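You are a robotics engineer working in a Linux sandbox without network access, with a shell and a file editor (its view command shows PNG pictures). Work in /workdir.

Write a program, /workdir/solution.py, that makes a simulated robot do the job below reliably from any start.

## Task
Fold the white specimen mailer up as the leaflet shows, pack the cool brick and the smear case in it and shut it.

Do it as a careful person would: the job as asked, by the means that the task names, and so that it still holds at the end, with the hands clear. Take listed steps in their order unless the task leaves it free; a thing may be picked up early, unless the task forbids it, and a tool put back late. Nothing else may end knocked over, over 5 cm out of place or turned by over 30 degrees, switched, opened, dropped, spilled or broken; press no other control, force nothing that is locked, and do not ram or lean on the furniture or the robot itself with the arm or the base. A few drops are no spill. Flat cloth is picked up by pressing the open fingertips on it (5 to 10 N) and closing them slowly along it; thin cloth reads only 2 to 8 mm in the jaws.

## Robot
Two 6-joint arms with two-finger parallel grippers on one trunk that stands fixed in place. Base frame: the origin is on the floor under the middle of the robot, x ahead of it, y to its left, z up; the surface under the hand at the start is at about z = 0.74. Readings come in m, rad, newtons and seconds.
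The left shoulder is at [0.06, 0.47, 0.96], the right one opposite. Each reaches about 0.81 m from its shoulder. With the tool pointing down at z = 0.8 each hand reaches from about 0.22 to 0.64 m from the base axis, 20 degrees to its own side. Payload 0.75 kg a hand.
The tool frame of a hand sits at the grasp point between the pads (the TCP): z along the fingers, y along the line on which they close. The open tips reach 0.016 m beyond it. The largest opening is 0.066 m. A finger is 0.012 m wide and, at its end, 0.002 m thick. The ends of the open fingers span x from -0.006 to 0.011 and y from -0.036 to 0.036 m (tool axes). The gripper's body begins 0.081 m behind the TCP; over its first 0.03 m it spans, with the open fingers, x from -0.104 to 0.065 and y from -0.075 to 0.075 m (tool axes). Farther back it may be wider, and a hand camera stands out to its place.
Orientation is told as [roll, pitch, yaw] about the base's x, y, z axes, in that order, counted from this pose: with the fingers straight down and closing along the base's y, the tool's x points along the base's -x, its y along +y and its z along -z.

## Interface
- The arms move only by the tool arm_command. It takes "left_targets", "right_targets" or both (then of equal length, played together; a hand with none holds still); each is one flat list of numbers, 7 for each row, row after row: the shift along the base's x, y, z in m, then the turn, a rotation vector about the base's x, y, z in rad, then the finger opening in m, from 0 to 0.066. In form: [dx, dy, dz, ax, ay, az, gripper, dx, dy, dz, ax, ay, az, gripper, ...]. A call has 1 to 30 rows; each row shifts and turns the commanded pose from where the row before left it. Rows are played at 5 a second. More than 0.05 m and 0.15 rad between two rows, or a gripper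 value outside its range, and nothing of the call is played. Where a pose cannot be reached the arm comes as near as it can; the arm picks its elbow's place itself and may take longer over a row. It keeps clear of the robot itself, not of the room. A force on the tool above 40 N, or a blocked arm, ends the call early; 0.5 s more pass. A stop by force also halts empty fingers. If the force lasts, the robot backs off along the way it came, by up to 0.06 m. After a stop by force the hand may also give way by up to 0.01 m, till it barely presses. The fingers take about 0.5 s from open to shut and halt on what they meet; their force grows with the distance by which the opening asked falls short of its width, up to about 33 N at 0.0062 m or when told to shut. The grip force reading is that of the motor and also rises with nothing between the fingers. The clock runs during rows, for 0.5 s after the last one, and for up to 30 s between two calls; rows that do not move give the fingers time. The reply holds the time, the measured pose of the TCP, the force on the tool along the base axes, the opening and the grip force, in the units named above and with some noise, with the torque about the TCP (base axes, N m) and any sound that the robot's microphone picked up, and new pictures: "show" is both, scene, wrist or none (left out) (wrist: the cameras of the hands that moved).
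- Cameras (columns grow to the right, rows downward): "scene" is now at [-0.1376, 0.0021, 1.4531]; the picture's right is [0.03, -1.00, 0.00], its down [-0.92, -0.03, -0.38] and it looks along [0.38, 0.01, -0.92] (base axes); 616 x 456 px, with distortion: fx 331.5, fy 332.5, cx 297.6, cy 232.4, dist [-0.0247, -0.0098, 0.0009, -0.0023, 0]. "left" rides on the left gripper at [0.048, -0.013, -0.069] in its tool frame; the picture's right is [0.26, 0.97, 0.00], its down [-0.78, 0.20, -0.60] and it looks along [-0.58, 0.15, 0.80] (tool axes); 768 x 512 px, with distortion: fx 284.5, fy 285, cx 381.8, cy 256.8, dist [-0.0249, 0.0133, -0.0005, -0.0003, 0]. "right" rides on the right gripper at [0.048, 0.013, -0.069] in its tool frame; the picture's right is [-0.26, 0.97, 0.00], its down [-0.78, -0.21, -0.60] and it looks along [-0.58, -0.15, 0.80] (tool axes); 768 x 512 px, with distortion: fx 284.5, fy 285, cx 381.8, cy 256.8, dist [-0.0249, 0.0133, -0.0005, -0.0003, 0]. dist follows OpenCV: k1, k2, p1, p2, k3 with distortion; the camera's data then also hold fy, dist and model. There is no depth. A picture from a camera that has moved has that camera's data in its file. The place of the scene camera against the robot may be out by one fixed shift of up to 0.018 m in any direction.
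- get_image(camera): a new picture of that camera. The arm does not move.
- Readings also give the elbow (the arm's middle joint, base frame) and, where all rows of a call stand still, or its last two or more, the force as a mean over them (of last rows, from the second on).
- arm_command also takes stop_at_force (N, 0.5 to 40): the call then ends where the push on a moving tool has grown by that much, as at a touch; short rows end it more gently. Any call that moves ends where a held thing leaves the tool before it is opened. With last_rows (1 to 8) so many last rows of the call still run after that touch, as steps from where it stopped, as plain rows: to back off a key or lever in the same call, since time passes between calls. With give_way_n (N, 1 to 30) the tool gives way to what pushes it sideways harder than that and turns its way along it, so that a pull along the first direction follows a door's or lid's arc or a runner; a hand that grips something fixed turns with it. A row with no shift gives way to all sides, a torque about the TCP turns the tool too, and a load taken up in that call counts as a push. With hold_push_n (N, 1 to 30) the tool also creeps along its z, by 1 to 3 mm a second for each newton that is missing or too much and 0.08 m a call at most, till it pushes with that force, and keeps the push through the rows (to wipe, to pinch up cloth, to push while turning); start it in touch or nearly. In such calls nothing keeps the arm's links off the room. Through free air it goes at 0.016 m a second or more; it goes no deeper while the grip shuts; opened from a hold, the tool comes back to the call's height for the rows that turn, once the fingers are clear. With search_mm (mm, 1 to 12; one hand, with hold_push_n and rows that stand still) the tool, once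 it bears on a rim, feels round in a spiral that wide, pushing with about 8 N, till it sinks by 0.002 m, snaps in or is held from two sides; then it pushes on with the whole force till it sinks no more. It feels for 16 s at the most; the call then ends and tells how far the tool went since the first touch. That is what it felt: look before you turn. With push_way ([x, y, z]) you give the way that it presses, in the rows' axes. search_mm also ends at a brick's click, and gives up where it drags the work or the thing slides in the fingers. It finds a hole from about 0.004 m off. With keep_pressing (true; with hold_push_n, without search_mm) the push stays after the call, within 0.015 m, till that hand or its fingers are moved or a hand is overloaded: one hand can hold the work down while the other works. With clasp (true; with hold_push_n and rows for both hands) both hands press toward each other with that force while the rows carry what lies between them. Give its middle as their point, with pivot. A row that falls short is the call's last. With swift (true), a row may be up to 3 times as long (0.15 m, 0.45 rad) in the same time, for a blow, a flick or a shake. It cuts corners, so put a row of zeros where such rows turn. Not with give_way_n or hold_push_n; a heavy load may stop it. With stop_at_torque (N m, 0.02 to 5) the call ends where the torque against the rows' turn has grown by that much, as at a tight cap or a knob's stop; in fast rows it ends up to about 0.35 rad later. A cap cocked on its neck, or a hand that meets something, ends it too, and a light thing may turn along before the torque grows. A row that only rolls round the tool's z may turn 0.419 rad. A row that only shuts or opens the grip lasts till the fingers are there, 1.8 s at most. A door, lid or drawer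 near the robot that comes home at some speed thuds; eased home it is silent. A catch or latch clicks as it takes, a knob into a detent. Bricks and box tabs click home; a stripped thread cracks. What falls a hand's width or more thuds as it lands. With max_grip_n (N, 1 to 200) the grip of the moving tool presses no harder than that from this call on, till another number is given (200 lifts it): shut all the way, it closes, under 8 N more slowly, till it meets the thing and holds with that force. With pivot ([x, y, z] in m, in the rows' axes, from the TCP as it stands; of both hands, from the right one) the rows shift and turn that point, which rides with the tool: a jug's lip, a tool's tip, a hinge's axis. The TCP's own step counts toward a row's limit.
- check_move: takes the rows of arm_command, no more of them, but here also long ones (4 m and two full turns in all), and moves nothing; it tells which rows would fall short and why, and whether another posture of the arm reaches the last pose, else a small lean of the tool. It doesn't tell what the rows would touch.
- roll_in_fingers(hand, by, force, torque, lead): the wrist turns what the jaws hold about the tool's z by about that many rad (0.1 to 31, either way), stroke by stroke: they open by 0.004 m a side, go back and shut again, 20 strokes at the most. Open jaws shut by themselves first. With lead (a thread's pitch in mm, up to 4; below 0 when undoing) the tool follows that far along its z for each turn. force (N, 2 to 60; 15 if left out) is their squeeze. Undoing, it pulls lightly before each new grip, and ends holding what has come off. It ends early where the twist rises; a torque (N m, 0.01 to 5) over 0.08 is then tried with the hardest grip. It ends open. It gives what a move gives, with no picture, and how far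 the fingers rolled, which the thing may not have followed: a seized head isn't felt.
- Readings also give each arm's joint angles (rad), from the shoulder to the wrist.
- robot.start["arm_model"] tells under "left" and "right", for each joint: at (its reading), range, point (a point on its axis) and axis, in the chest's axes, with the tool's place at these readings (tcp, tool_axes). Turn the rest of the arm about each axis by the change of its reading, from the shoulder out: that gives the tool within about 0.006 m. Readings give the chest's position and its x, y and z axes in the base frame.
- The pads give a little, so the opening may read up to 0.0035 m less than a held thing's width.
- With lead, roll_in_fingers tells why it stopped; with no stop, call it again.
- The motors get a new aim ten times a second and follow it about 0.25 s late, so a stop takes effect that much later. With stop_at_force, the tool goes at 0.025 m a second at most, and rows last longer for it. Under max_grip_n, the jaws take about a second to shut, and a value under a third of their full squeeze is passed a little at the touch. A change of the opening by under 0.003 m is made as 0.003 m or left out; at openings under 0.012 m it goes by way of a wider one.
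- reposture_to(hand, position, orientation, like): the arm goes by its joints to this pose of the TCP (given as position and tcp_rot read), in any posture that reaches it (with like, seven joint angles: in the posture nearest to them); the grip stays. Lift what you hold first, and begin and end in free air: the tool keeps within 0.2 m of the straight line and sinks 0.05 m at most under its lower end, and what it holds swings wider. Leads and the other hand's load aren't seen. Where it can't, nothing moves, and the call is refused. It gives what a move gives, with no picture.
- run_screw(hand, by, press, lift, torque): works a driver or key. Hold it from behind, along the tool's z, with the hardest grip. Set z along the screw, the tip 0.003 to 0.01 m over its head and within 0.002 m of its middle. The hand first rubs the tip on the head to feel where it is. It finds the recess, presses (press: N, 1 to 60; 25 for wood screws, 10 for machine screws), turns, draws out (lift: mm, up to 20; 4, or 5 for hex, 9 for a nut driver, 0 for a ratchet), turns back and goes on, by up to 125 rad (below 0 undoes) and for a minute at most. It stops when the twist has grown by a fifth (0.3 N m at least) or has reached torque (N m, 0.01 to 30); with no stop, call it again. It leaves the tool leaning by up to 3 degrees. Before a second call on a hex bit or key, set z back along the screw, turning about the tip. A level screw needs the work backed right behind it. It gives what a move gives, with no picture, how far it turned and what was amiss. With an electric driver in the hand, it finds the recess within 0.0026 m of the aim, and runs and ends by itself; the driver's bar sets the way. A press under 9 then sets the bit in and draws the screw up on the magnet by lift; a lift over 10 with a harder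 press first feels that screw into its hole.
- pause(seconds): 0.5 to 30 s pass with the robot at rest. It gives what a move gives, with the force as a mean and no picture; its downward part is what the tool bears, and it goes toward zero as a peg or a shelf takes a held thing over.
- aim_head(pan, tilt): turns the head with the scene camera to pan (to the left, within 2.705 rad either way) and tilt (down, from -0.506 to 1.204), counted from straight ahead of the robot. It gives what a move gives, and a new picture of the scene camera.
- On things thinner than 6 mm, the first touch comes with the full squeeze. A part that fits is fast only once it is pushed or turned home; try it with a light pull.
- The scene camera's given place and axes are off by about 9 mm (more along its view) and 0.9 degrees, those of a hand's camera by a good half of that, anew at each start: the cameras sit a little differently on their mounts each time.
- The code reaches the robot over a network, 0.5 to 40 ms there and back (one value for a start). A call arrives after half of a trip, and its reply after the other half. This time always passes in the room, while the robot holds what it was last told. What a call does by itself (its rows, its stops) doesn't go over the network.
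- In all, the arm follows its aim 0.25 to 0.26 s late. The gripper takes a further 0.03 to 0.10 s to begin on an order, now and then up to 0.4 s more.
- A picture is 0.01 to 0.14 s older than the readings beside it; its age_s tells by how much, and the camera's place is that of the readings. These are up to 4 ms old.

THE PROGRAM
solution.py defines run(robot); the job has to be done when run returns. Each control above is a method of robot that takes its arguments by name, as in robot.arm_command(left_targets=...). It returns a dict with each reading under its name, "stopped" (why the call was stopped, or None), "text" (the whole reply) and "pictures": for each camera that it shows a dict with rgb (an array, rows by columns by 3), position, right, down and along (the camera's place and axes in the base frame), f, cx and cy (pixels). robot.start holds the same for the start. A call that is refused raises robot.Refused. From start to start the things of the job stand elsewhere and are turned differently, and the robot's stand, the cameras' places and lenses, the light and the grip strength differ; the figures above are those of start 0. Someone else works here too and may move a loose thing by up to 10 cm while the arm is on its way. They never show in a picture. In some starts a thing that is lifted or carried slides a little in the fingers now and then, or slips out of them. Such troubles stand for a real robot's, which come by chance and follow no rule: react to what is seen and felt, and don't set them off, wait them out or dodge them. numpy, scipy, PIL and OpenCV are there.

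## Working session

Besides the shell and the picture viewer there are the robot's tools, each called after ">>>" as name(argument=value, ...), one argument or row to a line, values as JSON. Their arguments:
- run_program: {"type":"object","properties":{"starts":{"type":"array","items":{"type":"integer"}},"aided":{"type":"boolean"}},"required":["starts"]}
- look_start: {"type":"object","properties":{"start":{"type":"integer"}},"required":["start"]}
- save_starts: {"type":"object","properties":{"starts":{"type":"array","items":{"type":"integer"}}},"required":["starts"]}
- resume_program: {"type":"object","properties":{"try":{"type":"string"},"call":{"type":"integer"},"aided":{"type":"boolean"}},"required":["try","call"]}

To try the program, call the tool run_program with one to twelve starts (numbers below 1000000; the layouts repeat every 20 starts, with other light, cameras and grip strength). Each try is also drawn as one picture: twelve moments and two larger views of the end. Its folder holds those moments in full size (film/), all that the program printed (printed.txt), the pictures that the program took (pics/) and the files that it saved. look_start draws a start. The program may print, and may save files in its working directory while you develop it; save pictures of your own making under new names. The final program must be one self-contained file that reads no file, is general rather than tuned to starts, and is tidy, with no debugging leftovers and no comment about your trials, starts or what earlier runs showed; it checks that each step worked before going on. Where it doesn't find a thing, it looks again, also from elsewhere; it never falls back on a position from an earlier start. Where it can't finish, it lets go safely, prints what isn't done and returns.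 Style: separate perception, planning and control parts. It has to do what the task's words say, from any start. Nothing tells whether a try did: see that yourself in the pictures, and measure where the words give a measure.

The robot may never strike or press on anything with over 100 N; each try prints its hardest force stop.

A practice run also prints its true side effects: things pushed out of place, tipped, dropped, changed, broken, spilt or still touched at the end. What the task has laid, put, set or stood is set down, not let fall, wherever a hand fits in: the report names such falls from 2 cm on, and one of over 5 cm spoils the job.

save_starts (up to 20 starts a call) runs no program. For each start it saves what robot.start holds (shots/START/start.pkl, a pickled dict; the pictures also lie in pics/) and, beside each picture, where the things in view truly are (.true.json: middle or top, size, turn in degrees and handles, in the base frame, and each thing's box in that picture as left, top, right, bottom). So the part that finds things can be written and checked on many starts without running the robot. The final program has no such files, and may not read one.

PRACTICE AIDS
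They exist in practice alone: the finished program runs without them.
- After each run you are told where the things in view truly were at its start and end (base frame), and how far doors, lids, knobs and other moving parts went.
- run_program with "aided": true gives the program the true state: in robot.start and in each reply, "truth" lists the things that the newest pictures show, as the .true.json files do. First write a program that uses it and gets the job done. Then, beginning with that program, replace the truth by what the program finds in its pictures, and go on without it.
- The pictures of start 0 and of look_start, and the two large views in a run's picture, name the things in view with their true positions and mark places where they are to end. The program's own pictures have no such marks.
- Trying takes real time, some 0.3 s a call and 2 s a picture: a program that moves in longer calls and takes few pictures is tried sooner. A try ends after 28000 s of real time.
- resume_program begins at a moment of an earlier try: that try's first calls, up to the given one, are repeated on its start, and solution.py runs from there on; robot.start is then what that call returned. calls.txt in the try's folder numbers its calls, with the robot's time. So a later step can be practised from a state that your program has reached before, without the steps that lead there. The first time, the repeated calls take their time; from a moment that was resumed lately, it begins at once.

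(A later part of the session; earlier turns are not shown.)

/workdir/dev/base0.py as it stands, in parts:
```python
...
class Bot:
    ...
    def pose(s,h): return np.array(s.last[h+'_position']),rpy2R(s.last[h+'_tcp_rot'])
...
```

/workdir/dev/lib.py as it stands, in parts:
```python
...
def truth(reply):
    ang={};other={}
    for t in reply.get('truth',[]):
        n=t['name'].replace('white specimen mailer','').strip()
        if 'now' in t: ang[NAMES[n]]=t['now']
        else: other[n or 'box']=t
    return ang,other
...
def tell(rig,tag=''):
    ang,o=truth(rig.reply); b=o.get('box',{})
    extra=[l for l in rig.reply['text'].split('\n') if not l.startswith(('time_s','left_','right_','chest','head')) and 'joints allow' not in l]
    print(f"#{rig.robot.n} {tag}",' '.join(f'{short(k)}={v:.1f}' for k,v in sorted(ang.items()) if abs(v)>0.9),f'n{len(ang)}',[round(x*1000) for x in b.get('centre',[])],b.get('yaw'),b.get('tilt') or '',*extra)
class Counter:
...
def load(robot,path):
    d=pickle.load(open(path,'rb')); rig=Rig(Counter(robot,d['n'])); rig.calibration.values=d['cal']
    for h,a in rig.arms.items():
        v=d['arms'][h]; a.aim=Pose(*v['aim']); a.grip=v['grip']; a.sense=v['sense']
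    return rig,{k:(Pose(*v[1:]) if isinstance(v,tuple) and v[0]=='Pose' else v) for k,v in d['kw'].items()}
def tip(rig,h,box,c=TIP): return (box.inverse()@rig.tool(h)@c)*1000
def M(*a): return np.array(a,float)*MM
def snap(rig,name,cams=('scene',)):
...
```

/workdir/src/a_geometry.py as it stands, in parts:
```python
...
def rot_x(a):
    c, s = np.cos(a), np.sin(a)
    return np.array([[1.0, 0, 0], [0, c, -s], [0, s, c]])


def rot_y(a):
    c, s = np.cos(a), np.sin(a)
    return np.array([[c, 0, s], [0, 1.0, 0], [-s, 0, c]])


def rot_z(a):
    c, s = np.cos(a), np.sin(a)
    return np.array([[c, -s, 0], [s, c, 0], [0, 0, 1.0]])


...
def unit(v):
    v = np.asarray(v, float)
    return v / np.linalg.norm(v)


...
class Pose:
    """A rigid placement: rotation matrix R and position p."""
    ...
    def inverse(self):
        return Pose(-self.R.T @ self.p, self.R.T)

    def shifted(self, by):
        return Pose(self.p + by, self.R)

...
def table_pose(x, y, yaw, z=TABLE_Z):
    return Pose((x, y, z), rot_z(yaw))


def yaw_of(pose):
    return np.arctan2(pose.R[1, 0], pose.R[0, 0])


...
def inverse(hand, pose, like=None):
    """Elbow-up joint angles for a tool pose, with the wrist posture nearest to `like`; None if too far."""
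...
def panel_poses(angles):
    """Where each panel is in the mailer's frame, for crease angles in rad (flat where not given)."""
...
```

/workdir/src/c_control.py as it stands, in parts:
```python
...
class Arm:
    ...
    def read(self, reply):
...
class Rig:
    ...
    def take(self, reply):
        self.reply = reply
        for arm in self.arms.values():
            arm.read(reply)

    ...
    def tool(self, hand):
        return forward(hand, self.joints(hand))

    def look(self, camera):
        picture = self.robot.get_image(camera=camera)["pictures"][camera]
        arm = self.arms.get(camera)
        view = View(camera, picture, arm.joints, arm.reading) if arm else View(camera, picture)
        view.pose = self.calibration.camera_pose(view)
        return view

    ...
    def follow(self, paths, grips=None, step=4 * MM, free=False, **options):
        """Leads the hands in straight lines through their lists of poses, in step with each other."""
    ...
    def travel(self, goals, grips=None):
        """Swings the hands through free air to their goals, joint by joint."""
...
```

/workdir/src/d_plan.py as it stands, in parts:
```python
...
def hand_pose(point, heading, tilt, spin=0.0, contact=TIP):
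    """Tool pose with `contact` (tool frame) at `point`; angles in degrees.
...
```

>>> resume_program(
  try="runs/006_start12",
  call=49,
  aided=true,
)

```text
start 12: the program ran to its end; ended at 105 s after 24 calls; force stops 0; side effects: post box back is still touched; picture: runs/021_start12/film.png
truly, at the start (base frame, m): white specimen mailer middle [0.336, 0.004, 0.741], turned -88.0 degrees; cool brick middle [0.305, 0.377, 0.748], turned -115.0 degrees; white specimen mailer inside top [0.34, 0.004, 0.743], turned -88.0 degrees; smear case middle [0.434, -0.285, 0.748], turned 118.0 degrees; white specimen mailer left inner wall middle [0.328, 0.195, 0.741], turned to 0.0 degrees (shut 90.0, open 0.0); white specimen mailer left wall top middle [0.329, 0.164, 0.741], turned to 0.0 degrees (shut 90.0, open 0.0); white specimen mailer left outer wall middle [0.331, 0.131, 0.741], turned to -0.0 degrees (shut 90.0, open 0.0); white specimen mailer left back ear middle [0.415, 0.127, 0.741], turned to 0.0 degrees (shut 90.0, open 0.0); white specimen mailer left front ear middle [0.247, 0.12, 0.741], turned to -0.0 degrees (shut 90.0, open 0.0); white specimen mailer left lid wing middle [0.502, 0.119, 0.741], turned to 0.0 degrees (shut 90.0, open 0.0); white specimen mailer right front ear middle [0.257, -0.119, 0.741], turned to -0.0 degrees (shut 90.0, open 0.0); white specimen mailer back wall middle [0.421, 0.007, 0.741], turned to -0.0 degrees (shut 90.0, open 0.0); white specimen mailer right outer wall middle [0.341, -0.123, 0.741], turned to -0.0 degrees (shut 90.0, open 0.0); white specimen mailer front wall middle [0.251, 0.0, 0.741], turned to 0.0 degrees (shut 90.0, open 0.0); white specimen mailer right wall top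 middle [0.342, -0.156, 0.741], turned to 0.0 degrees (shut 90.0, open 0.0); white specimen mailer right inner wall middle [0.344, -0.188, 0.741], turned to 0.0 degrees (shut 90.0, open 0.0)
truly, at the end (base frame, m): white specimen mailer middle [0.336, 0.004, 0.742], turned -88.0 degrees; cool brick middle [0.305, 0.377, 0.748], turned -115.0 degrees; white specimen mailer inside top [0.34, 0.004, 0.743], turned -88.0 degrees; smear case middle [0.434, -0.285, 0.748], turned 118.0 degrees; white specimen mailer back wall middle [0.421, 0.007, 0.741], turned to -0.0 degrees (shut 90.0, open 0.0); white specimen mailer right back ear middle [0.424, -0.11, 0.752], turned to 24.4 degrees (shut 90.0, open 0.0); white specimen mailer left back ear middle [0.415, 0.127, 0.742], turned to 0.0 degrees (shut 90.0, open 0.0); white specimen mailer lid middle [0.505, 0.011, 0.741], turned to 0.0 degrees (shut 90.0, open 0.0); white specimen mailer left lid wing middle [0.502, 0.119, 0.742], turned to 0.0 degrees (shut 90.0, open 0.0); white specimen mailer right lid wing middle [0.51, -0.098, 0.742], turned to 0.0 degrees (shut 90.0, open 0.0); white specimen mailer right outer wall middle [0.341, -0.123, 0.742], turned to 0.0 degrees (shut 90.0, open 0.0); white specimen mailer right wall top middle [0.342, -0.156, 0.742], turned to -0.0 degrees (shut 90.0, open 0.0); white specimen mailer left outer wall middle [0.331, 0.132, 0.742], turned to 0.0 degrees (shut 90.0, open 0.0); white specimen mailer right inner wall middle [0.343, -0.187, 0.742], turned to -0.0 degrees (shut 90.0, open 0.0); white specimen mailer left wall top middle [0.33, 0.164, 0.742], turned to -0.0 degrees (shut 90.0, open 0.0); white specimen mailer tuck flap middle [0.585, 0.014, 0.742], turned to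 -0.0 degrees (shut 90.0, open 0.0)
truly, parts that move: white specimen mailer left inner wall turns from 90 (shut) to 0 (open) degrees: 0 at the start, 0 to 0 on the way, 0 at the end; white specimen mailer left wall top turns from 90 (shut) to 0 (open) degrees: 0 at the start, 0 to 0 on the way, -0 at the end; white specimen mailer left outer wall turns from 90 (shut) to 0 (open) degrees: -0 at the start, -0 to -0 on the way, 0 at the end; white specimen mailer left back ear turns from 90 (shut) to 0 (open) degrees: 0 at the start, 0 to 0 on the way, 0 at the end; white specimen mailer left front ear turns from 90 (shut) to 0 (open) degrees: -0 at the start, -0 to -0 on the way, -0 at the end; white specimen mailer left lid wing turns from 90 (shut) to 0 (open) degrees: 0 at the start, 0 to 0 on the way, 0 at the end; white specimen mailer right front ear turns from 90 (shut) to 0 (open) degrees: -0 at the start, -0 to -0 on the way, -0 at the end; white specimen mailer back wall turns from 90 (shut) to 0 (open) degrees: -0 at the start, -0 to -0 on the way, -0 at the end
#56 down [  81.08 -153.23    0.83] [-4.3 -2.9  3.5]  n12 [336, 4, 742] -88.0 
#59 P11 [  81.04 -146.72    0.81] [ 6.9 -4.8 -3. ]  n12 [336, 4, 742] -88.0 
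#60 4 [  80.6  -146.81    3.41] [ 5.3 -5.7 -3.2] RBE=2.8 n12 [336, 4, 742] -88.0 
#61 8 [  80.45 -146.38    6.91] [ 6.  -5.2 -3. ] RBE=6.5 n12 [336, 4, 742] -88.0 
#62 12 [  80.42 -145.96   11.49] [ 0.5 -7.2 -1.8] RBE=11.7 n12 [336, 4, 742] -88.0 
#63 15 [  80.23 -145.65   13.46] [ 5.7 -4.  -2.3] RBE=13.9 n12 [336, 4, 742] -88.0 
#64 18 [  80.3  -144.74   16.73] [ 5.2 -4.4 -1.5] RBE=17.5 n12 [336, 4, 742] -88.0 
#65 21 [  80.5  -143.28   20.76] [ 2.5 -7.2  0.1] RBE=22.1 n12 [336, 4, 742] -88.0 
#66 24 [  80.41 -142.86   21.78] [ 4.1 -4.8 -0.1] RBE=23.5 n12 [336, 4, 742] -88.0 
#67 27 [  80.19 -140.95   26.28] [ 2.6 -6.8  0.5] RBE=28.9 n12 [336, 4, 742] -88.0 
#68 30 [  80.41 -139.91   27.96] [ 0.7 -7.   0.2] RBE=30.9 n12 [336, 4, 742] -88.0 
#69 35 [  80.33 -137.25   31.46] [-0.4 -7.2  1.7] RBE=35.5 n12 [336, 4, 742] -88.0 
#70 40 [  80.28 -134.3    36.1 ] [ 1.  -6.4  1.8] RBE=42.0 n12 [336, 4, 742] -88.0 
#71 50 [  80.36 -126.67   43.26] [ 2.2 -4.3  1.8] RBE=53.5 n12 [336, 4, 742] -88.0 
#72 60 [  68.86 -109.83   48.88] [-1.4 -0.7 -0.9] RBE=24.4 n12 [336, 4, 742] -88.0 
#73 off [  82.26 -141.77   70.47] [ 3.9  3.2 -3.1] RBE=24.4 n12 [336, 4, 742] -88.0
```

View /workdir/runs/020_start12/z.png

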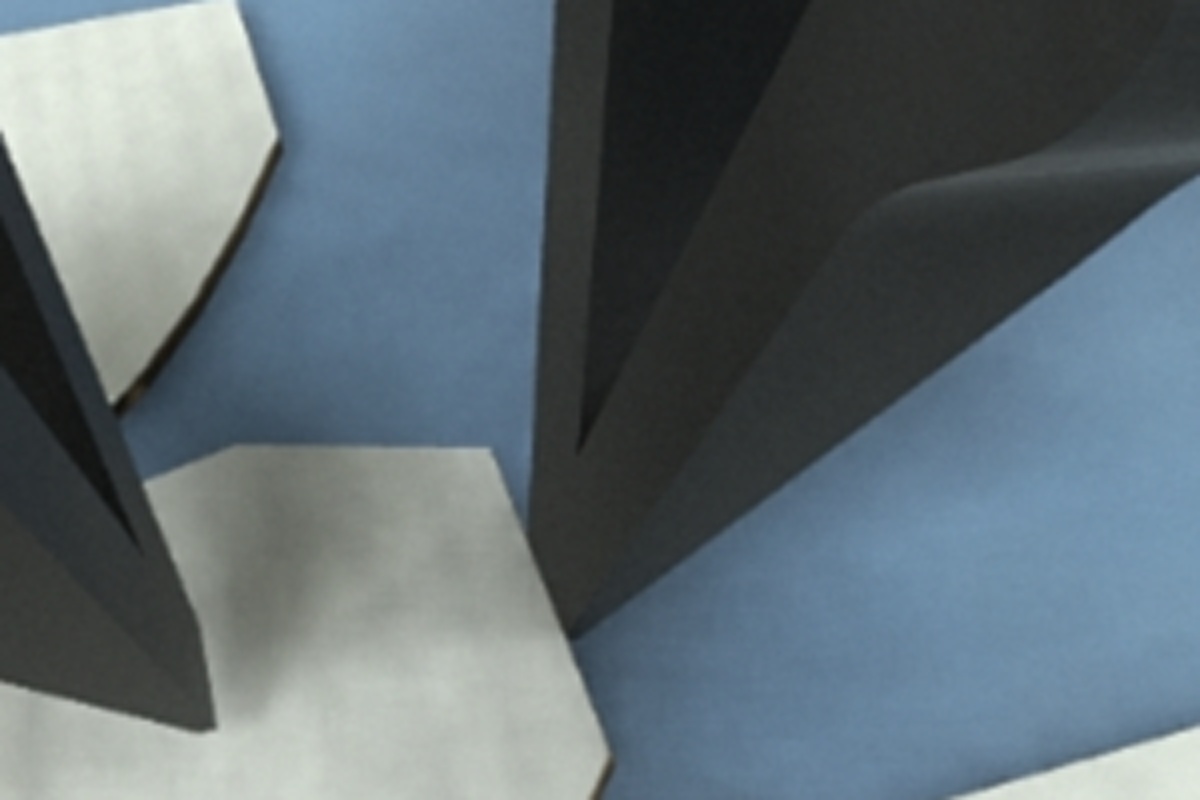

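```bash
cd /workdir && cat >> dev/lib.py <<'EOF'
import copy
SNAP={}; NOTES={}
def _plain(v):
    if isinstance(v,Pose): return ('Pose',v.p.copy(),v.R.copy())
    if isinstance(v,dict): return {k:_plain(x) for k,x in v.items()}
    return copy.deepcopy(v)
def _rich(v):
    if isinstance(v,tuple) and len(v)==3 and isinstance(v[0],str) and v[0]=='Pose': return Pose(*v[1:])
    if isinstance(v,dict): return {k:_rich(x) for k,x in v.items()}
    return v
def _snap(rig):
    if not hasattr(rig.robot,'n'): return
    SNAP[rig.robot.n]=_plain(dict(arms={h:dict(aim=a.aim,grip=a.grip,sense=a.sense) for h,a in rig.arms.items()},cal=rig.calibration.values,notes={k:(v() if callable(v) else v) for k,v in NOTES.items()}))
def _wrap(name):
    f=getattr(Rig,name)
    def g(self,*a,**k):
        _snap(self)
        try: return f(self,*a,**k)
        finally: _snap(self)
    setattr(Rig,name,g)
for _n in ('play','grip','look'): _wrap(_n)
import atexit; atexit.register(lambda: SNAP and pickle.dump(SNAP,open('states.pkl','wb')))
def resume(robot,run,call):
    S=pickle.load(open(glob.glob(f'/workdir/runs/{run:03d}_*/states.pkl')[0],'rb')); SNAP.update({k:v for k,v in S.items() if k<=call})
    d=_rich(S[max(k for k in S if k<=call)]); rig=Rig(Counter(robot,call)); rig.calibration.values=d['cal']
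    for h,a in rig.arms.items(): vars(a).update(d['arms'][h])
    NOTES.update(d['notes']); return rig
EOF
cat > solution.py <<'EOF'
exec(open('/workdir/dev/lib.py').read())
def run(robot):
    rig,kw=load(robot,'/workdir/runs/006_start12/s0.pkl'); B=kw['blank']; rig.robot.n=73; NOTES['B']=B
    a=rig.arms['right']; a.aim=a.reading; a.sense*=0; a.grip=0.066
    C=M(4,-33,16.5)
    R=lambda v,z,t=40: B@hand_pose(M(80,v,z),90,t,-90,C)
    rig.follow({'right':[R(-170,60)]},step=0.02,free=True); rig.look('scene')
    rig.follow({'right':[R(-160,10)]},step=0.01,free=True)
    def st(t): print(t,truth(rig.reply)[0]['right back ear'],tip(rig,'right',B,C),rig.arms['right'].force)
    def at(a,r=42):
        t=np.radians(a); return R(-94.8-r*np.cos(t)-1.4*np.sin(t),1.4+r*np.sin(t)-1.4*np.cos(t),np.clip(60-a*0.55,5,40))
    rig.follow({'right':[at(12)]},step=0.005); cur=12
    for A,wait in ((45,0),(60,0),(75,0),(90,0),(90,20),(105,0),(120,0),(135,0),(150,0),(160,0)):
        rig.follow({'right':[at(x) for x in np.linspace(cur,A,8)[1:]]},step=0.01); st(f'at {A}')
        if wait: rig.take(rig.robot.pause(seconds=wait))
        cur=max(12,A-75)
        rig.follow({'right':[at(x) for x in np.linspace(A,cur,8)[1:]]},step=0.01); st('     set')
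    rig.take(rig.robot.pause(seconds=30)); st('later')
EOF
```

```text
(no output)
```

>>> resume_program(
  try="runs/021_start12",
  call=73,
  aided=true,
)

```text
start 12: the program ran to its end; ended at 212 s after 26 calls; force stops 0; side effects: post box back is still touched; post box right back ear is still touched; picture: runs/022_start12/film.png
truly, at the start (base frame, m): white specimen mailer middle [0.336, 0.004, 0.741], turned -88.0 degrees; cool brick middle [0.305, 0.377, 0.748], turned -115.0 degrees; white specimen mailer inside top [0.34, 0.004, 0.743], turned -88.0 degrees; smear case middle [0.434, -0.285, 0.748], turned 118.0 degrees; white specimen mailer left inner wall middle [0.328, 0.195, 0.741], turned to 0.0 degrees (shut 90.0, open 0.0); white specimen mailer left wall top middle [0.329, 0.164, 0.741], turned to 0.0 degrees (shut 90.0, open 0.0); white specimen mailer left outer wall middle [0.331, 0.131, 0.741], turned to -0.0 degrees (shut 90.0, open 0.0); white specimen mailer left back ear middle [0.415, 0.127, 0.741], turned to 0.0 degrees (shut 90.0, open 0.0); white specimen mailer left front ear middle [0.247, 0.12, 0.741], turned to -0.0 degrees (shut 90.0, open 0.0); white specimen mailer left lid wing middle [0.502, 0.119, 0.741], turned to 0.0 degrees (shut 90.0, open 0.0); white specimen mailer right front ear middle [0.257, -0.119, 0.741], turned to -0.0 degrees (shut 90.0, open 0.0); white specimen mailer back wall middle [0.421, 0.007, 0.741], turned to -0.0 degrees (shut 90.0, open 0.0); white specimen mailer right outer wall middle [0.341, -0.123, 0.741], turned to -0.0 degrees (shut 90.0, open 0.0); white specimen mailer front wall middle [0.251, 0.0, 0.741], turned to 0.0 degrees (shut 90.0, open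 0.0); white specimen mailer right wall top middle [0.342, -0.156, 0.741], turned to 0.0 degrees (shut 90.0, open 0.0); white specimen mailer right inner wall middle [0.344, -0.188, 0.741], turned to 0.0 degrees (shut 90.0, open 0.0)
truly, at the end (base frame, m): white specimen mailer middle [0.336, 0.004, 0.742], turned -88.0 degrees; cool brick middle [0.305, 0.377, 0.748], turned -115.0 degrees; white specimen mailer inside top [0.34, 0.004, 0.743], turned -88.0 degrees; smear case middle [0.434, -0.285, 0.748], turned 118.0 degrees; white specimen mailer back wall middle [0.422, 0.007, 0.741], turned to -0.0 degrees (shut 90.0, open 0.0); white specimen mailer right back ear middle [0.424, -0.089, 0.766], turned to 86.3 degrees (shut 90.0, open 0.0); white specimen mailer left back ear middle [0.416, 0.127, 0.742], turned to 0.0 degrees (shut 90.0, open 0.0); white specimen mailer lid middle [0.505, 0.01, 0.741], turned to 0.0 degrees (shut 90.0, open 0.0); white specimen mailer right lid wing middle [0.51, -0.098, 0.742], turned to 0.0 degrees (shut 90.0, open 0.0); white specimen mailer left lid wing middle [0.502, 0.119, 0.742], turned to 0.0 degrees (shut 90.0, open 0.0); white specimen mailer right outer wall middle [0.341, -0.123, 0.742], turned to -0.0 degrees (shut 90.0, open 0.0); white specimen mailer left outer wall middle [0.331, 0.131, 0.742], turned to 0.0 degrees (shut 90.0, open 0.0); white specimen mailer right wall top middle [0.342, -0.156, 0.742], turned to -0.0 degrees (shut 90.0, open 0.0); white specimen mailer left wall top middle [0.33, 0.164, 0.742], turned to -0.0 degrees (shut 90.0, open 0.0); white specimen mailer right inner wall middle [0.343, -0.188, 0.742], turned to 0.0 degrees (shut 90.0, open 0.0); white specimen mailer tuck flap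 middle [0.586, 0.013, 0.742], turned to -0.0 degrees (shut 90.0, open 0.0)
truly, parts that move: white specimen mailer left inner wall turns from 90 (shut) to 0 (open) degrees: 0 at the start, 0 to 0 on the way, 0 at the end; white specimen mailer left wall top turns from 90 (shut) to 0 (open) degrees: 0 at the start, 0 to 0 on the way, -0 at the end; white specimen mailer left outer wall turns from 90 (shut) to 0 (open) degrees: -0 at the start, -0 to -0 on the way, 0 at the end; white specimen mailer left back ear turns from 90 (shut) to 0 (open) degrees: 0 at the start, 0 to 0 on the way, 0 at the end; white specimen mailer left front ear turns from 90 (shut) to 0 (open) degrees: -0 at the start, -0 to -0 on the way, -0 at the end; white specimen mailer left lid wing turns from 90 (shut) to 0 (open) degrees: 0 at the start, 0 to 0 on the way, 0 at the end; white specimen mailer right front ear turns from 90 (shut) to 0 (open) degrees: -0 at the start, -0 to -0 on the way, -0 at the end; white specimen mailer back wall turns from 90 (shut) to 0 (open) degrees: -0 at the start, -0 to -0 on the way, -0 at the end
at 45 47.7 [  79.42 -125.9    31.2 ] [-0.5 -1.5 -3.8]
     set 25.2 [  78.95 -136.58    9.08] [0.9 0.7 2. ]
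at 60 61.0 [  80.12 -117.59   37.88] [-4.3 -3.3  0.6]
     set 28.0 [  79.77 -136.5    10.06] [1.3 1.3 2.1]
at 75 74.0 [  80.   -108.47   40.97] [-4.2 -4.5  1.7]
     set 35.0 [  79.06 -136.      9.49] [-0.6  0.1  1. ]
at 90 90.7 [ 80.61 -96.51  43.06] [-4.6 -5.4  0.3]
     set 43.7 [  79.72 -135.11   11.43] [0.7 0.6 0.5]
at 90 89.1 [ 81.1  -97.76  43.12] [-4.2 -4.5  0.9]
     set 50.6 [  79.82 -135.18   11.54] [0.2 0.4 1.5]
at 105 105.6 [ 81.39 -85.86  42.62] [-4.5 -5.4  0.2]
     set 54.1 [  80.07 -132.82   22.27] [-0.2  0.9  0.8]
at 120 119.7 [ 80.48 -76.01  39.05] [-4.7 -5.9  0.7]
     set 59.2 [  79.82 -126.18   30.39] [ 4.2  2.5 -1.9]
at 135 132.3 [ 81.54 -68.29  34.02] [-5.8 -8.4  2.9]
     set 66.2 [  82.15 -116.91   37.16] [ 4.6  3.5 -1.9]
at 150 143.3 [ 86.35 -66.56  25.57] [ -6.9 -12.3   4.1]
     set 76.3 [  80.85 -107.15   42.57] [ 4.8  3.8 -2. ]
at 160 148.3 [ 90.94 -65.65  22.18] [ -8.5 -16.7   7.7]
     set 85.8 [  81.   -100.21   42.79] [ 4.5  4.6 -2. ]
later 86.3 [ 80.85 -99.93  42.77] [ 5.9  3.5 -1.5]
```

```bash
cd /workdir && python - <<'EOF'
s=open('solution.py').read()
a=s.index("    for A,wait")
s=s[:a]+'''    for A,wait in ((120,0),(120,0),(120,5),(120,10),(120,30),(120,60),(120,120),(140,0),(140,30)):
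        rig.follow({'right':[at(x) for x in np.linspace(cur,A,6)[1:]]},step=0.02); x=truth(rig.reply)[0]['right back ear']
        while wait>0: rig.take(rig.robot.pause(seconds=min(30,wait))); wait-=30
        cur=40
        rig.follow({'right':[at(x) for x in np.linspace(A,cur,6)[1:]]},step=0.02); st(f'{x} set t={rig.reply["time_s"]}')
    for k in range(4): rig.take(rig.robot.pause(seconds=30)); st('later')
'''
open('solution.py','w').write(s)
EOF
```

```text
(no output)
```

>>> resume_program(
  try="runs/021_start12",
  call=73,
  aided=true,
)

```text
start 12: the program ran to its end; ended at 531 s after 36 calls; force stops 0; side effects: post box back is still touched; picture: runs/023_start12/film.png
truly, at the start (base frame, m): white specimen mailer middle [0.336, 0.004, 0.741], turned -88.0 degrees; cool brick middle [0.305, 0.377, 0.748], turned -115.0 degrees; white specimen mailer inside top [0.34, 0.004, 0.743], turned -88.0 degrees; smear case middle [0.434, -0.285, 0.748], turned 118.0 degrees; white specimen mailer left inner wall middle [0.328, 0.195, 0.741], turned to 0.0 degrees (shut 90.0, open 0.0); white specimen mailer left wall top middle [0.329, 0.164, 0.741], turned to 0.0 degrees (shut 90.0, open 0.0); white specimen mailer left outer wall middle [0.331, 0.131, 0.741], turned to -0.0 degrees (shut 90.0, open 0.0); white specimen mailer left back ear middle [0.415, 0.127, 0.741], turned to 0.0 degrees (shut 90.0, open 0.0); white specimen mailer left front ear middle [0.247, 0.12, 0.741], turned to -0.0 degrees (shut 90.0, open 0.0); white specimen mailer left lid wing middle [0.502, 0.119, 0.741], turned to 0.0 degrees (shut 90.0, open 0.0); white specimen mailer right front ear middle [0.257, -0.119, 0.741], turned to -0.0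 degrees (shut 90.0, open 0.0); white specimen mailer back wall middle [0.421, 0.007, 0.741], turned to -0.0 degrees (shut 90.0, open 0.0); white specimen mailer right outer wall middle [0.341, -0.123, 0.741], turned to -0.0 degrees (shut 90.0, open 0.0); white specimen mailer front wall middle [0.251, 0.0, 0.741], turned to 0.0 degrees (shut 90.0, open 0.0); white specimen mailer right wall top middle [0.342, -0.156, 0.741], turned to 0.0 degrees (shut 90.0, open 0.0); white specimen mailer right inner wall middle [0.344, -0.188, 0.741], turned to 0.0 degrees (shut 90.0, open 0.0)
truly, at the end (base frame, m): white specimen mailer middle [0.336, 0.004, 0.742], turned -88.0 degrees; cool brick middle [0.305, 0.377, 0.748], turned -115.0 degrees; white specimen mailer inside top [0.34, 0.004, 0.743], turned -88.0 degrees; smear case middle [0.434, -0.285, 0.748], turned 118.0 degrees; white specimen mailer back wall middle [0.422, 0.007, 0.741], turned to -0.0 degrees (shut 90.0, open 0.0); white specimen mailer right back ear middle [0.424, -0.092, 0.766], turned to 79.9 degrees (shut 90.0, open 0.0); white specimen mailer left back ear middle [0.416, 0.127, 0.742], turned to 0.1 degrees (shut 90.0, open 0.0); white specimen mailer lid middle [0.506, 0.01, 0.741], turned to 0.0 degrees (shut 90.0, open 0.0); white specimen mailer right outer wall middle [0.341, -0.124, 0.742], turned to -0.0 degrees (shut 90.0, open 0.0); white specimen mailer right lid wing middle [0.511, -0.098, 0.742], turned to 0.1 degrees (shut 90.0, open 0.0); white specimen mailer right wall top middle [0.342, -0.156, 0.742], turned to -0.0 degrees (shut 90.0, open 0.0); white specimen mailer left lid wing middle [0.502, 0.118, 0.742], turned to 0.1 degrees (shut 90.0, open 0.0); white specimen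 mailer left outer wall middle [0.332, 0.131, 0.742], turned to 0.0 degrees (shut 90.0, open 0.0); white specimen mailer right inner wall middle [0.344, -0.188, 0.742], turned to 0.0 degrees (shut 90.0, open 0.0); white specimen mailer left wall top middle [0.33, 0.163, 0.742], turned to -0.0 degrees (shut 90.0, open 0.0); white specimen mailer tuck flap middle [0.586, 0.013, 0.742], turned to -0.0 degrees (shut 90.0, open 0.0)
truly, parts that move: white specimen mailer left inner wall turns from 90 (shut) to 0 (open) degrees: 0 at the start, 0 to 0 on the way, 0 at the end; white specimen mailer left wall top turns from 90 (shut) to 0 (open) degrees: 0 at the start, 0 to 0 on the way, -0 at the end; white specimen mailer left outer wall turns from 90 (shut) to 0 (open) degrees: -0 at the start, -0 to -0 on the way, 0 at the end; white specimen mailer left back ear turns from 90 (shut) to 0 (open) degrees: 0 at the start, 0 to 0.1 on the way, 0.1 at the end; white specimen mailer left front ear turns from 90 (shut) to 0 (open) degrees: -0 at the start, -0 to -0 on the way, -0 at the end; white specimen mailer left lid wing turns from 90 (shut) to 0 (open) degrees: 0 at the start, 0 to 0.1 on the way, 0.1 at the end; white specimen mailer right front ear turns from 90 (shut) to 0 (open) degrees: -0 at the start, -0 to -0 on the way, -0 at the end; white specimen mailer back wall turns from 90 (shut) to 0 (open) degrees: -0 at the start, -0 to -0 on the way, -0 at the end
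118.8 set t=114.4 58.5 [  81.76 -129.31   29.47] [ 4.3  3.  -2.2]
119.4 set t=118.7 61.1 [  82.74 -128.48   30.27] [ 4.4  3.4 -1.8]
119.5 set t=128.7 69.4 [  81.09 -128.67   29.44] [ 3.9  2.5 -2.5]
120.1 set t=143.5 71.1 [  81.25 -127.85   29.32] [ 4.2  2.2 -2. ]
119.6 set t=178.3 71.1 [  80.73 -129.34   29.14] [ 3.6  3.2 -3.2]
119.6 set t=243.7 71.1 [  81.73 -130.76   27.72] [ 4.1  2.4 -3. ]
119.4 set t=370.1 71.1 [  83.08 -129.12   31.07] [ 3.6  2.7 -2.1]
133.9 set t=374.4 73.5 [  81.4  -130.1    28.71] [ 4.1  2.7 -3.2]
134.6 set t=409.3 79.9 [  80.72 -130.86   28.99] [ 4.1  2.4 -2.8]
later 79.9 [  80.7  -129.77   29.7 ] [ 1.9  2.5 -2.4]
later 79.9 [  80.6  -129.76   29.8 ] [ 2.4  1.3 -1.4]
later 79.9 [  80.6  -129.76   29.8 ] [ 3.7  1.9 -2.7]
later 79.9 [  80.6  -129.76   29.89] [ 2.1  2.3 -2.9]
```

```bash
cd /workdir && cat > solution.py <<'EOF'
exec(open('/workdir/dev/lib.py').read())
def run(robot):
    rig,kw=load(robot,'/workdir/runs/006_start12/s0.pkl'); B=kw['blank']; NOTES['B']=B
    W=0.04; C=M(4,-20,16.5)
    L=lambda z: B@hand_pose(M(85,20,z),-90,30,180)
    def R(v,z,t): return B@hand_pose(M(80,v,z+2*np.sin(np.radians(t))),90,t,-90,C)
    rig.travel({'left':L(100),'right':R(-153,100,12)},{'right':W})
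    rig.follow({'left':[L(22)],'right':[R(-153,20,12)]},step=0.01,free=True)
    rig.follow({'left':[L(10)]},step=0.004,free=True)
    rig.follow({'left':[L(5)]},step=0.002,pushes={'left':(0,0,-20)})
    rig.look('scene')
    def go(u,z,f=(0,0,0),**kw):
        rig.follow({'right':[R(u,z,T)]},pushes={'right':B.R@f},**kw)
    def st(t): tell(rig,f"{t} {tip(rig,'right',B,C)} {rig.arms['right'].force}")
    P=3.5
    for T in (5,25,42,56):
        go(-154,20,step=0.02,free=True); go(-153,8,free=True); go(-153,0,step=0.002); st(f'T{T}'); go(-149,0,(0,P,0),step=0.001); st('in')
        out=[]
        for a in (3,5,7,9,11,13,15):
            t=np.radians(a); go(-94.8-54*np.cos(t)-np.sin(t),1.4+54*np.sin(t)-np.cos(t),P*np.array([0,np.cos(t),-np.sin(t)]),step=0.003)
            out.append(truth(rig.reply)[0]['right back ear'])
            if out[-1]<0.5 and a>4: break
        print(out)
EOF
```

```text
(no output)
```

>>> resume_program(
  try="runs/006_start12",
  call=49,
  aided=true,
)

```text
start 12: the program ran to its end; ended at 136 s after 46 calls; force stops 0; side effects: post box back is still touched; picture: runs/024_start12/film.png
truly, at the start (base frame, m): white specimen mailer middle [0.336, 0.004, 0.741], turned -88.0 degrees; cool brick middle [0.305, 0.377, 0.748], turned -115.0 degrees; white specimen mailer inside top [0.34, 0.004, 0.743], turned -88.0 degrees; smear case middle [0.434, -0.285, 0.748], turned 118.0 degrees; white specimen mailer left inner wall middle [0.328, 0.195, 0.741], turned to 0.0 degrees (shut 90.0, open 0.0); white specimen mailer left wall top middle [0.329, 0.164, 0.741], turned to 0.0 degrees (shut 90.0, open 0.0); white specimen mailer left outer wall middle [0.331, 0.131, 0.741], turned to -0.0 degrees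 (shut 90.0, open 0.0); white specimen mailer left back ear middle [0.415, 0.127, 0.741], turned to 0.0 degrees (shut 90.0, open 0.0); white specimen mailer left front ear middle [0.247, 0.12, 0.741], turned to -0.0 degrees (shut 90.0, open 0.0); white specimen mailer left lid wing middle [0.502, 0.119, 0.741], turned to 0.0 degrees (shut 90.0, open 0.0); white specimen mailer right front ear middle [0.257, -0.119, 0.741], turned to -0.0 degrees (shut 90.0, open 0.0); white specimen mailer back wall middle [0.421, 0.007, 0.741], turned to -0.0 degrees (shut 90.0, open 0.0); white specimen mailer right outer wall middle [0.341, -0.123, 0.741], turned to -0.0 degrees (shut 90.0, open 0.0); white specimen mailer front wall middle [0.251, 0.0, 0.741], turned to 0.0 degrees (shut 90.0, open 0.0); white specimen mailer right wall top middle [0.342, -0.156, 0.741], turned to 0.0 degrees (shut 90.0, open 0.0); white specimen mailer right inner wall middle [0.344, -0.188, 0.741], turned to 0.0 degrees (shut 90.0, open 0.0)
truly, at the end (base frame, m): white specimen mailer middle [0.337, 0.003, 0.742], turned -87.0 degrees; cool brick middle [0.305, 0.377, 0.748], turned -115.0 degrees; white specimen mailer inside top [0.341, 0.003, 0.743], turned -87.0 degrees; smear case middle [0.433, -0.273, 0.748], turned 120.0 degrees; white specimen mailer back wall middle [0.423, 0.007, 0.741], turned to -0.0 degrees (shut 90.0, open 0.0); white specimen mailer right back ear middle [0.427, -0.113, 0.742], turned to 0.7 degrees (shut 90.0, open 0.0); white specimen mailer right outer wall middle [0.343, -0.125, 0.742], turned to 0.0 degrees (shut 90.0, open 0.0); white specimen mailer right wall top middle [0.345, -0.157, 0.742], turned to -0.0 degrees (shut 90.0, open 0.0); white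 specimen mailer left back ear middle [0.416, 0.126, 0.742], turned to 0.0 degrees (shut 90.0, open 0.0); white specimen mailer lid middle [0.507, 0.011, 0.741], turned to 0.0 degrees (shut 90.0, open 0.0); white specimen mailer right inner wall middle [0.346, -0.189, 0.742], turned to -0.0 degrees (shut 90.0, open 0.0); white specimen mailer right lid wing middle [0.512, -0.098, 0.742], turned to 0.0 degrees (shut 90.0, open 0.0); white specimen mailer left lid wing middle [0.502, 0.119, 0.742], turned to 0.0 degrees (shut 90.0, open 0.0); white specimen mailer left outer wall middle [0.331, 0.13, 0.742], turned to 0.0 degrees (shut 90.0, open 0.0); white specimen mailer left wall top middle [0.33, 0.162, 0.742], turned to -0.0 degrees (shut 90.0, open 0.0); white specimen mailer right front ear middle [0.259, -0.121, 0.742], turned to -0.0 degrees (shut 90.0, open 0.0)
truly, parts that move: white specimen mailer left inner wall turns from 90 (shut) to 0 (open) degrees: 0 at the start, 0 to 0 on the way, 0 at the end; white specimen mailer left wall top turns from 90 (shut) to 0 (open) degrees: 0 at the start, 0 to 0 on the way, -0 at the end; white specimen mailer left outer wall turns from 90 (shut) to 0 (open) degrees: -0 at the start, -0 to -0 on the way, 0 at the end; white specimen mailer left back ear turns from 90 (shut) to 0 (open) degrees: 0 at the start, 0 to 0 on the way, 0 at the end; white specimen mailer left front ear turns from 90 (shut) to 0 (open) degrees: -0 at the start, -0 to -0 on the way, -0 at the end; white specimen mailer left lid wing turns from 90 (shut) to 0 (open) degrees: 0 at the start, 0 to 0 on the way, 0 at the end; white specimen mailer right front ear turns from 90 (shut) to 0 (open) degrees: -0 at the start, -0 to -0 on the way,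 -0 at the end; white specimen mailer back wall turns from 90 (shut) to 0 (open) degrees: -0 at the start, -0 to -0 on the way, -0 at the end
#57 T5 [  82.15 -153.71    0.49] [0.6 0.2 1.5]  n12 [336, 4, 742] -88.0 
#58 in [  79.79 -148.03    0.44] [-4.4 -7.6  3.1]  n12 [336, 4, 742] -88.0 
[2.9, 4.9, 6.8, 0.2]
#65 T25 [  80.59 -154.09    1.33] [-1.2 -0.7  4. ]  n12 [337, 3, 742] -87.0 
#66 in [  80.78 -148.19    1.78] [-3.  -4.5  3.4]  n12 [337, 3, 742] -87.0 
[2.4, 3.5, 1.1, 1.1, 1.1, 1.1, 1.1]
#76 T42 [  79.68 -151.17    1.85] [-2.9 -1.2  2.3] RBE=1.1 n12 [337, 3, 742] -87.0 
#77 in [  79.19 -148.09    1.96] [-5.7 -7.7  4.8]  n12 [337, 3, 742] -87.0 
[2.1, 0.7, 0.7, 0.7, 0.7, 0.7, 0.7]
#87 T56 [  86.51 -149.13   13.02] [-7.1 -4.2 23.8]  n12 [337, 3, 742] -87.0 
#88 in [  87.86 -144.87   14.1 ] [ 0.  -3.  23.5]  n12 [337, 3, 742] -87.0 
[0.7, 0.7, 0.7, 0.7, 0.7, 0.7, 0.7]
```

```bash
cd /workdir && cat > solution.py <<'EOF'
exec(open('/workdir/dev/lib.py').read())
def run(robot):
    rig,kw=load(robot,'/workdir/runs/006_start12/s0.pkl'); B=kw['blank']; NOTES['B']=B
    L=lambda z: B@hand_pose(M(85,20,z),-90,30,180)
    d=np.radians
    def R(v,z,a=0):
        Rm=rot_x(d(T-a*FOL))@rot_z(d(YAW))@rot_y(d(SIDE_T))@hand_pose(M(0,0,0),90,0,SPIN).R
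        return B@Pose(M(80,v,z)-Rm@C,Rm)
    T,FOL,YAW,SIDE_T,SPIN,C=5,0,0,0,-90,M(4,-33,16.5)
    rig.travel({'left':L(100),'right':R(-153,100)},{'right':OPEN})
    rig.follow({'left':[L(22)],'right':[R(-153,20)]},step=0.01,free=True)
    rig.follow({'left':[L(10)]},step=0.004,free=True)
    rig.follow({'left':[L(5)]},step=0.002,pushes={'left':(0,0,-20)})
    rig.look('scene')
    def go(u,z,f=(0,0,0),a=0,**kw):
        rig.follow({'right':[R(u,z,a)]},{'right':W},pushes={'right':B.R@f},**kw)
    def st(t): print(f"{t} {tip(rig,'right',B,C)} {rig.arms['right'].force}",end=' ')
    P=3.5
    for T,FOL,YAW,SIDE_T,SPIN,C,W in ((4,0,0,0,-90,M(4,-33,16.5),OPEN),(4,1,0,0,-90,M(4,-33,16.5),OPEN),(4,0,0,-15,-90,M(-1,-33,16.5),OPEN),(4,0,25,0,-90,M(-1,-33,16.5),OPEN),(4,0,-25,0,-90,M(9,-33,16.5),OPEN),
            (10,0,0,0,-90,M(4,2,16.5),0),(0,0,0,0,-180,M(9,0,16.5),0)):
        go(-156,20,step=0.02,free=True); go(-154,8,free=True); go(-154,-0.5,step=0.002); st(f'{T,FOL,YAW,SIDE_T,SPIN}'); go(-149,-0.5,(0,P,0),step=0.001); st('in')
        out=[]
        for a in (3,5,7,9,11,13,15):
            t=np.radians(a); go(-94.8-54*np.cos(t)-np.sin(t),1.4+54*np.sin(t)-np.cos(t),P*np.array([0,np.cos(t),-np.sin(t)]),a,step=0.003)
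            out.append(truth(rig.reply)[0]['right back ear'])
            if len(out)>1 and out[-1]<=out[-2]: break
        print(out)
EOF
```

```text
(no output)
```

>>> resume_program(
  try="runs/006_start12",
  call=49,
  aided=true,
)

```text
start 12: the program ran to its end; ended at 169 s after 78 calls; force stops 0; side effects: post box back is still touched; post box right back ear is still touched; picture: runs/025_start12/film.png
truly, at the start (base frame, m): white specimen mailer middle [0.336, 0.004, 0.741], turned -88.0 degrees; cool brick middle [0.305, 0.377, 0.748], turned -115.0 degrees; white specimen mailer inside top [0.34, 0.004, 0.743], turned -88.0 degrees; smear case middle [0.434, -0.285, 0.748], turned 118.0 degrees; white specimen mailer left inner wall middle [0.328, 0.195, 0.741], turned to 0.0 degrees (shut 90.0, open 0.0); white specimen mailer left wall top middle [0.329, 0.164, 0.741], turned to 0.0 degrees (shut 90.0, open 0.0); white specimen mailer left outer wall middle [0.331, 0.131, 0.741], turned to -0.0 degrees (shut 90.0, open 0.0); white specimen mailer left back ear middle [0.415, 0.127, 0.741], turned to 0.0 degrees (shut 90.0, open 0.0); white specimen mailer left front ear middle [0.247, 0.12, 0.741], turned to -0.0 degrees (shut 90.0, open 0.0); white specimen mailer left lid wing middle [0.502, 0.119, 0.741], turned to 0.0 degrees (shut 90.0, open 0.0); white specimen mailer right front ear middle [0.257, -0.119, 0.741], turned to -0.0 degrees (shut 90.0, open 0.0); white specimen mailer back wall middle [0.421, 0.007, 0.741], turned to -0.0 degrees (shut 90.0, open 0.0); white specimen mailer right outer wall middle [0.341, -0.123, 0.741], turned to -0.0 degrees (shut 90.0, open 0.0); white specimen mailer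 front wall middle [0.251, 0.0, 0.741], turned to 0.0 degrees (shut 90.0, open 0.0); white specimen mailer right wall top middle [0.342, -0.156, 0.741], turned to 0.0 degrees (shut 90.0, open 0.0); white specimen mailer right inner wall middle [0.344, -0.188, 0.741], turned to 0.0 degrees (shut 90.0, open 0.0)
truly, at the end (base frame, m): white specimen mailer middle [0.341, 0.003, 0.742], turned -85.0 degrees; cool brick middle [0.305, 0.377, 0.748], turned -115.0 degrees; white specimen mailer inside top [0.345, 0.003, 0.743], turned -85.0 degrees; smear case middle [0.434, -0.285, 0.748], turned 118.0 degrees; white specimen mailer back wall middle [0.426, 0.011, 0.741], turned to 0.0 degrees (shut 90.0, open 0.0); white specimen mailer right back ear middle [0.435, -0.109, 0.743], turned to 3.7 degrees (shut 90.0, open 0.0); white specimen mailer right wall top middle [0.354, -0.156, 0.742], turned to -0.0 degrees (shut 90.0, open 0.0); white specimen mailer right outer wall middle [0.352, -0.124, 0.742], turned to 0.0 degrees (shut 90.0, open 0.0); white specimen mailer right inner wall middle [0.357, -0.188, 0.742], turned to -0.0 degrees (shut 90.0, open 0.0); white specimen mailer left back ear middle [0.414, 0.13, 0.742], turned to 0.1 degrees (shut 90.0, open 0.0); white specimen mailer lid middle [0.509, 0.018, 0.741], turned to 0.0 degrees (shut 90.0, open 0.0); white specimen mailer left lid wing middle [0.501, 0.126, 0.742], turned to 0.1 degrees (shut 90.0, open 0.0); white specimen mailer right lid wing middle [0.52, -0.09, 0.742], turned to 0.1 degrees (shut 90.0, open 0.0); white specimen mailer left outer wall middle [0.329, 0.13, 0.742], turned to 0.0 degrees (shut 90.0, open 0.0); white specimen mailer left wall top middle [0.327, 0.162, 0.742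], turned to -0.0 degrees (shut 90.0, open 0.0); white specimen mailer right front ear middle [0.267, -0.124, 0.742], turned to -0.0 degrees (shut 90.0, open 0.0)
truly, parts that move: white specimen mailer left inner wall turns from 90 (shut) to 0 (open) degrees: 0 at the start, 0 to 0 on the way, 0 at the end; white specimen mailer left wall top turns from 90 (shut) to 0 (open) degrees: 0 at the start, 0 to 0 on the way, -0 at the end; white specimen mailer left outer wall turns from 90 (shut) to 0 (open) degrees: -0 at the start, -0 to -0 on the way, 0 at the end; white specimen mailer left back ear turns from 90 (shut) to 0 (open) degrees: 0 at the start, 0 to 0.1 on the way, 0.1 at the end; white specimen mailer left front ear turns from 90 (shut) to 0 (open) degrees: -0 at the start, -0 to -0 on the way, -0 at the end; white specimen mailer left lid wing turns from 90 (shut) to 0 (open) degrees: 0 at the start, 0 to 0.1 on the way, 0.1 at the end; white specimen mailer right front ear turns from 90 (shut) to 0 (open) degrees: -0 at the start, -0 to -0 on the way, -0 at the end; white specimen mailer back wall turns from 90 (shut) to 0 (open) degrees: -0 at the start, -0 to -0 on the way, 0 at the end
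(4, 0, 0, 0, -90) [  79.47 -154.57    0.41] [ 0.4 -0.1  5.3] in [  76.82 -147.81    0.42] [ -7.2 -10.4   6.3] [1.2, 3.4, 5.3, 6.7, 9.1, 12.1, 13.1]
(4, 1, 0, 0, -90) [  80.67 -152.08    0.37] [-2.9 -2.9  1.6] in [  80.38 -147.82    1.23] [-5.  -8.9  3.3] [1.5, 4.0, 5.7, 8.9, 10.8, 13.2, 15.8]
(4, 0, 0, -15, -90) [  80.5  -153.01    3.09] [-4.9 -4.1  8.2] in [  78.71 -148.03    2.92] [-6.1 -9.1  7.6] [0.2, 2.3, 3.5, 6.3, 8.9, 10.1, 12.3]
(4, 0, 25, 0, -90) [  79.06 -154.55    0.61] [-0.6  0.3  5.6] in [  77.55 -148.34    0.45] [-6.4 -9.6  8.1] [0.7, 2.5, 5.4, 7.3, 8.3, 11.1, 12.8]
(4, 0, -25, 0, -90) [  80.24 -153.67    0.39] [-4.6 -3.3  6.1] in [  78.4  -147.71    0.79] [-6.6 -9.2  5.6] [0.7, 2.4, 4.7, 6.3, 6.8, 9.0, 11.5]
(10, 0, 0, 0, -90) [  77.61 -153.66    0.84] [-1.8 -2.3  6.1] in [  75.2  -145.02    0.7 ] [-8.1 -9.5  8.8] [4.2, 6.0, 8.1, 9.6, 11.1, 13.9, 16.2]
(0, 0, 0, 0, -180) [  80.79 -152.07    0.3 ] [-2.4 -2.9  3.2] in [  79.14 -146.14    0.2 ] [-5.3 -6.9  5.1] [3.0, 4.7, 3.7]
```

```bash
cd /workdir && cat >> dev/lib.py <<'EOF'
def true_box(rig):
    """Box pose from truth (yaw from panel centres where there are some)."""
    ang,o=truth(rig.reply); b=o['box']; c=np.array(b['centre']); yaw=np.radians(b['yaw']+90)
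    return table_pose(c[0],c[1],yaw)
def ang(rig): return truth(rig.reply)[0]
def D(**k): return {n.replace('_',' '):np.radians(v) for n,v in k.items()}
def press(rig,h,pose,force,grip=None):
    g=None if grip is None else {h:grip}
    rig.follow({h:[pose.shifted((0,0,0.02))]},g,step=0.02,free=True)
    rig.follow({h:[pose.shifted((0,0,0.006))]},step=0.005,free=True)
    rig.follow({h:[pose.shifted((0,0,-0.002))]},step=0.002)
    at=Pose((*pose.p[:2],rig.tool(h).p[2]),pose.R)
    rig.follow({h:[at]},pushes={h:(0,0,-force)})
    return at
EOF
cat > solution.py <<'EOF'
exec(open('/workdir/dev/lib.py').read())
def run(robot):
    rig,kw=load(robot,'/workdir/runs/006_start12/s0.pkl'); B=kw['blank']; NOTES['B']=lambda:B
    def st(t,h): tell(rig,f"{t} {tip(rig,h,B)} {rig.arms[h].force}")
    H=hand_pose(M(20,20,2.8),-90,30,180,M(-1,0,16.5)) 
    rig.travel({'left':(B@H).shifted((0,0,0.06))},{'left':OPEN})
    rig.look('scene')
    at=press(rig,'left',B@H,8); st('press','left')
    G=table_pose(0.305,-0.01,0,B.p[2])
    rig.follow({'left':[G@B.inverse()@at]},pushes={'left':(0,0,-8)}); st('dragged','left')
    B=rig.tool('left')@(B.inverse()@at).inverse(); B=table_pose(*B.p[:2],yaw_of(B),G.p[2]); print(B.p*1000,np.degrees(yaw_of(B)))
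    rig.follow({'left':[rig.tool('left')]},pushes={'left':(0,0,-20)}); st('hold','left')
    C=M(4,2,16.5); c0=M(211,-108,0.7); n=np.array([np.cos(.34),-np.sin(.34),0])
    def R(out,th=0,lid=0,dz=0):
        P=panel_poses(D(back=th,lid=lid))['lid']
        R0=rot_z(np.pi-.34)@rot_y(-np.radians(8))@rot_x(np.radians(-15))@rot_z(np.radians(-90))@FINGERS_DOWN
        Rm=rot_y(-np.radians(0.6*(th+lid)))@R0
        return B@Pose(P@(c0+n*out*MM)+M(0,0,dz)-Rm@C,Rm)
    print(R(5).R, inverse('right',R(5)))
    rig.travel({'right':R(5).shifted((0,0,0.06))},{'right':0})
    at=press(rig,'right',R(5),3); st('down','right'); dz=(at.p[2]-R(5).p[2])*1000
    P=8
    def push(th,lid): 
        c=panel_poses(D(back=th,lid=lid))['lid']@c0; d=M(56.5,-10,0)-c
        return B.R@unit(d)*P
    rig.follow({'right':[R(0,dz=dz)]},step=0.002,pushes={'right':push(0,0)*0.5+(0,0,-3)}); st('in','right')
    rig.follow({'right':[R(0,dz=dz)]},step=0.002,pushes={'right':push(0,0)+(0,0,-1)}); st('in','right')
    for th in (3,6,10,15,20,30,40,50,60):
        lid=min(0.7*th,15)
        rig.follow({'right':[R(0,th,lid)]},step=0.005,pushes={'right':push(th,lid)}); st(th,'right')
        if th in (20,60): snap(rig,'up',('scene','left'))
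    rig.follow({'right':[R(25,60,15)]},step=0.005); st('off','right')
EOF
```

```text
(no output)
```

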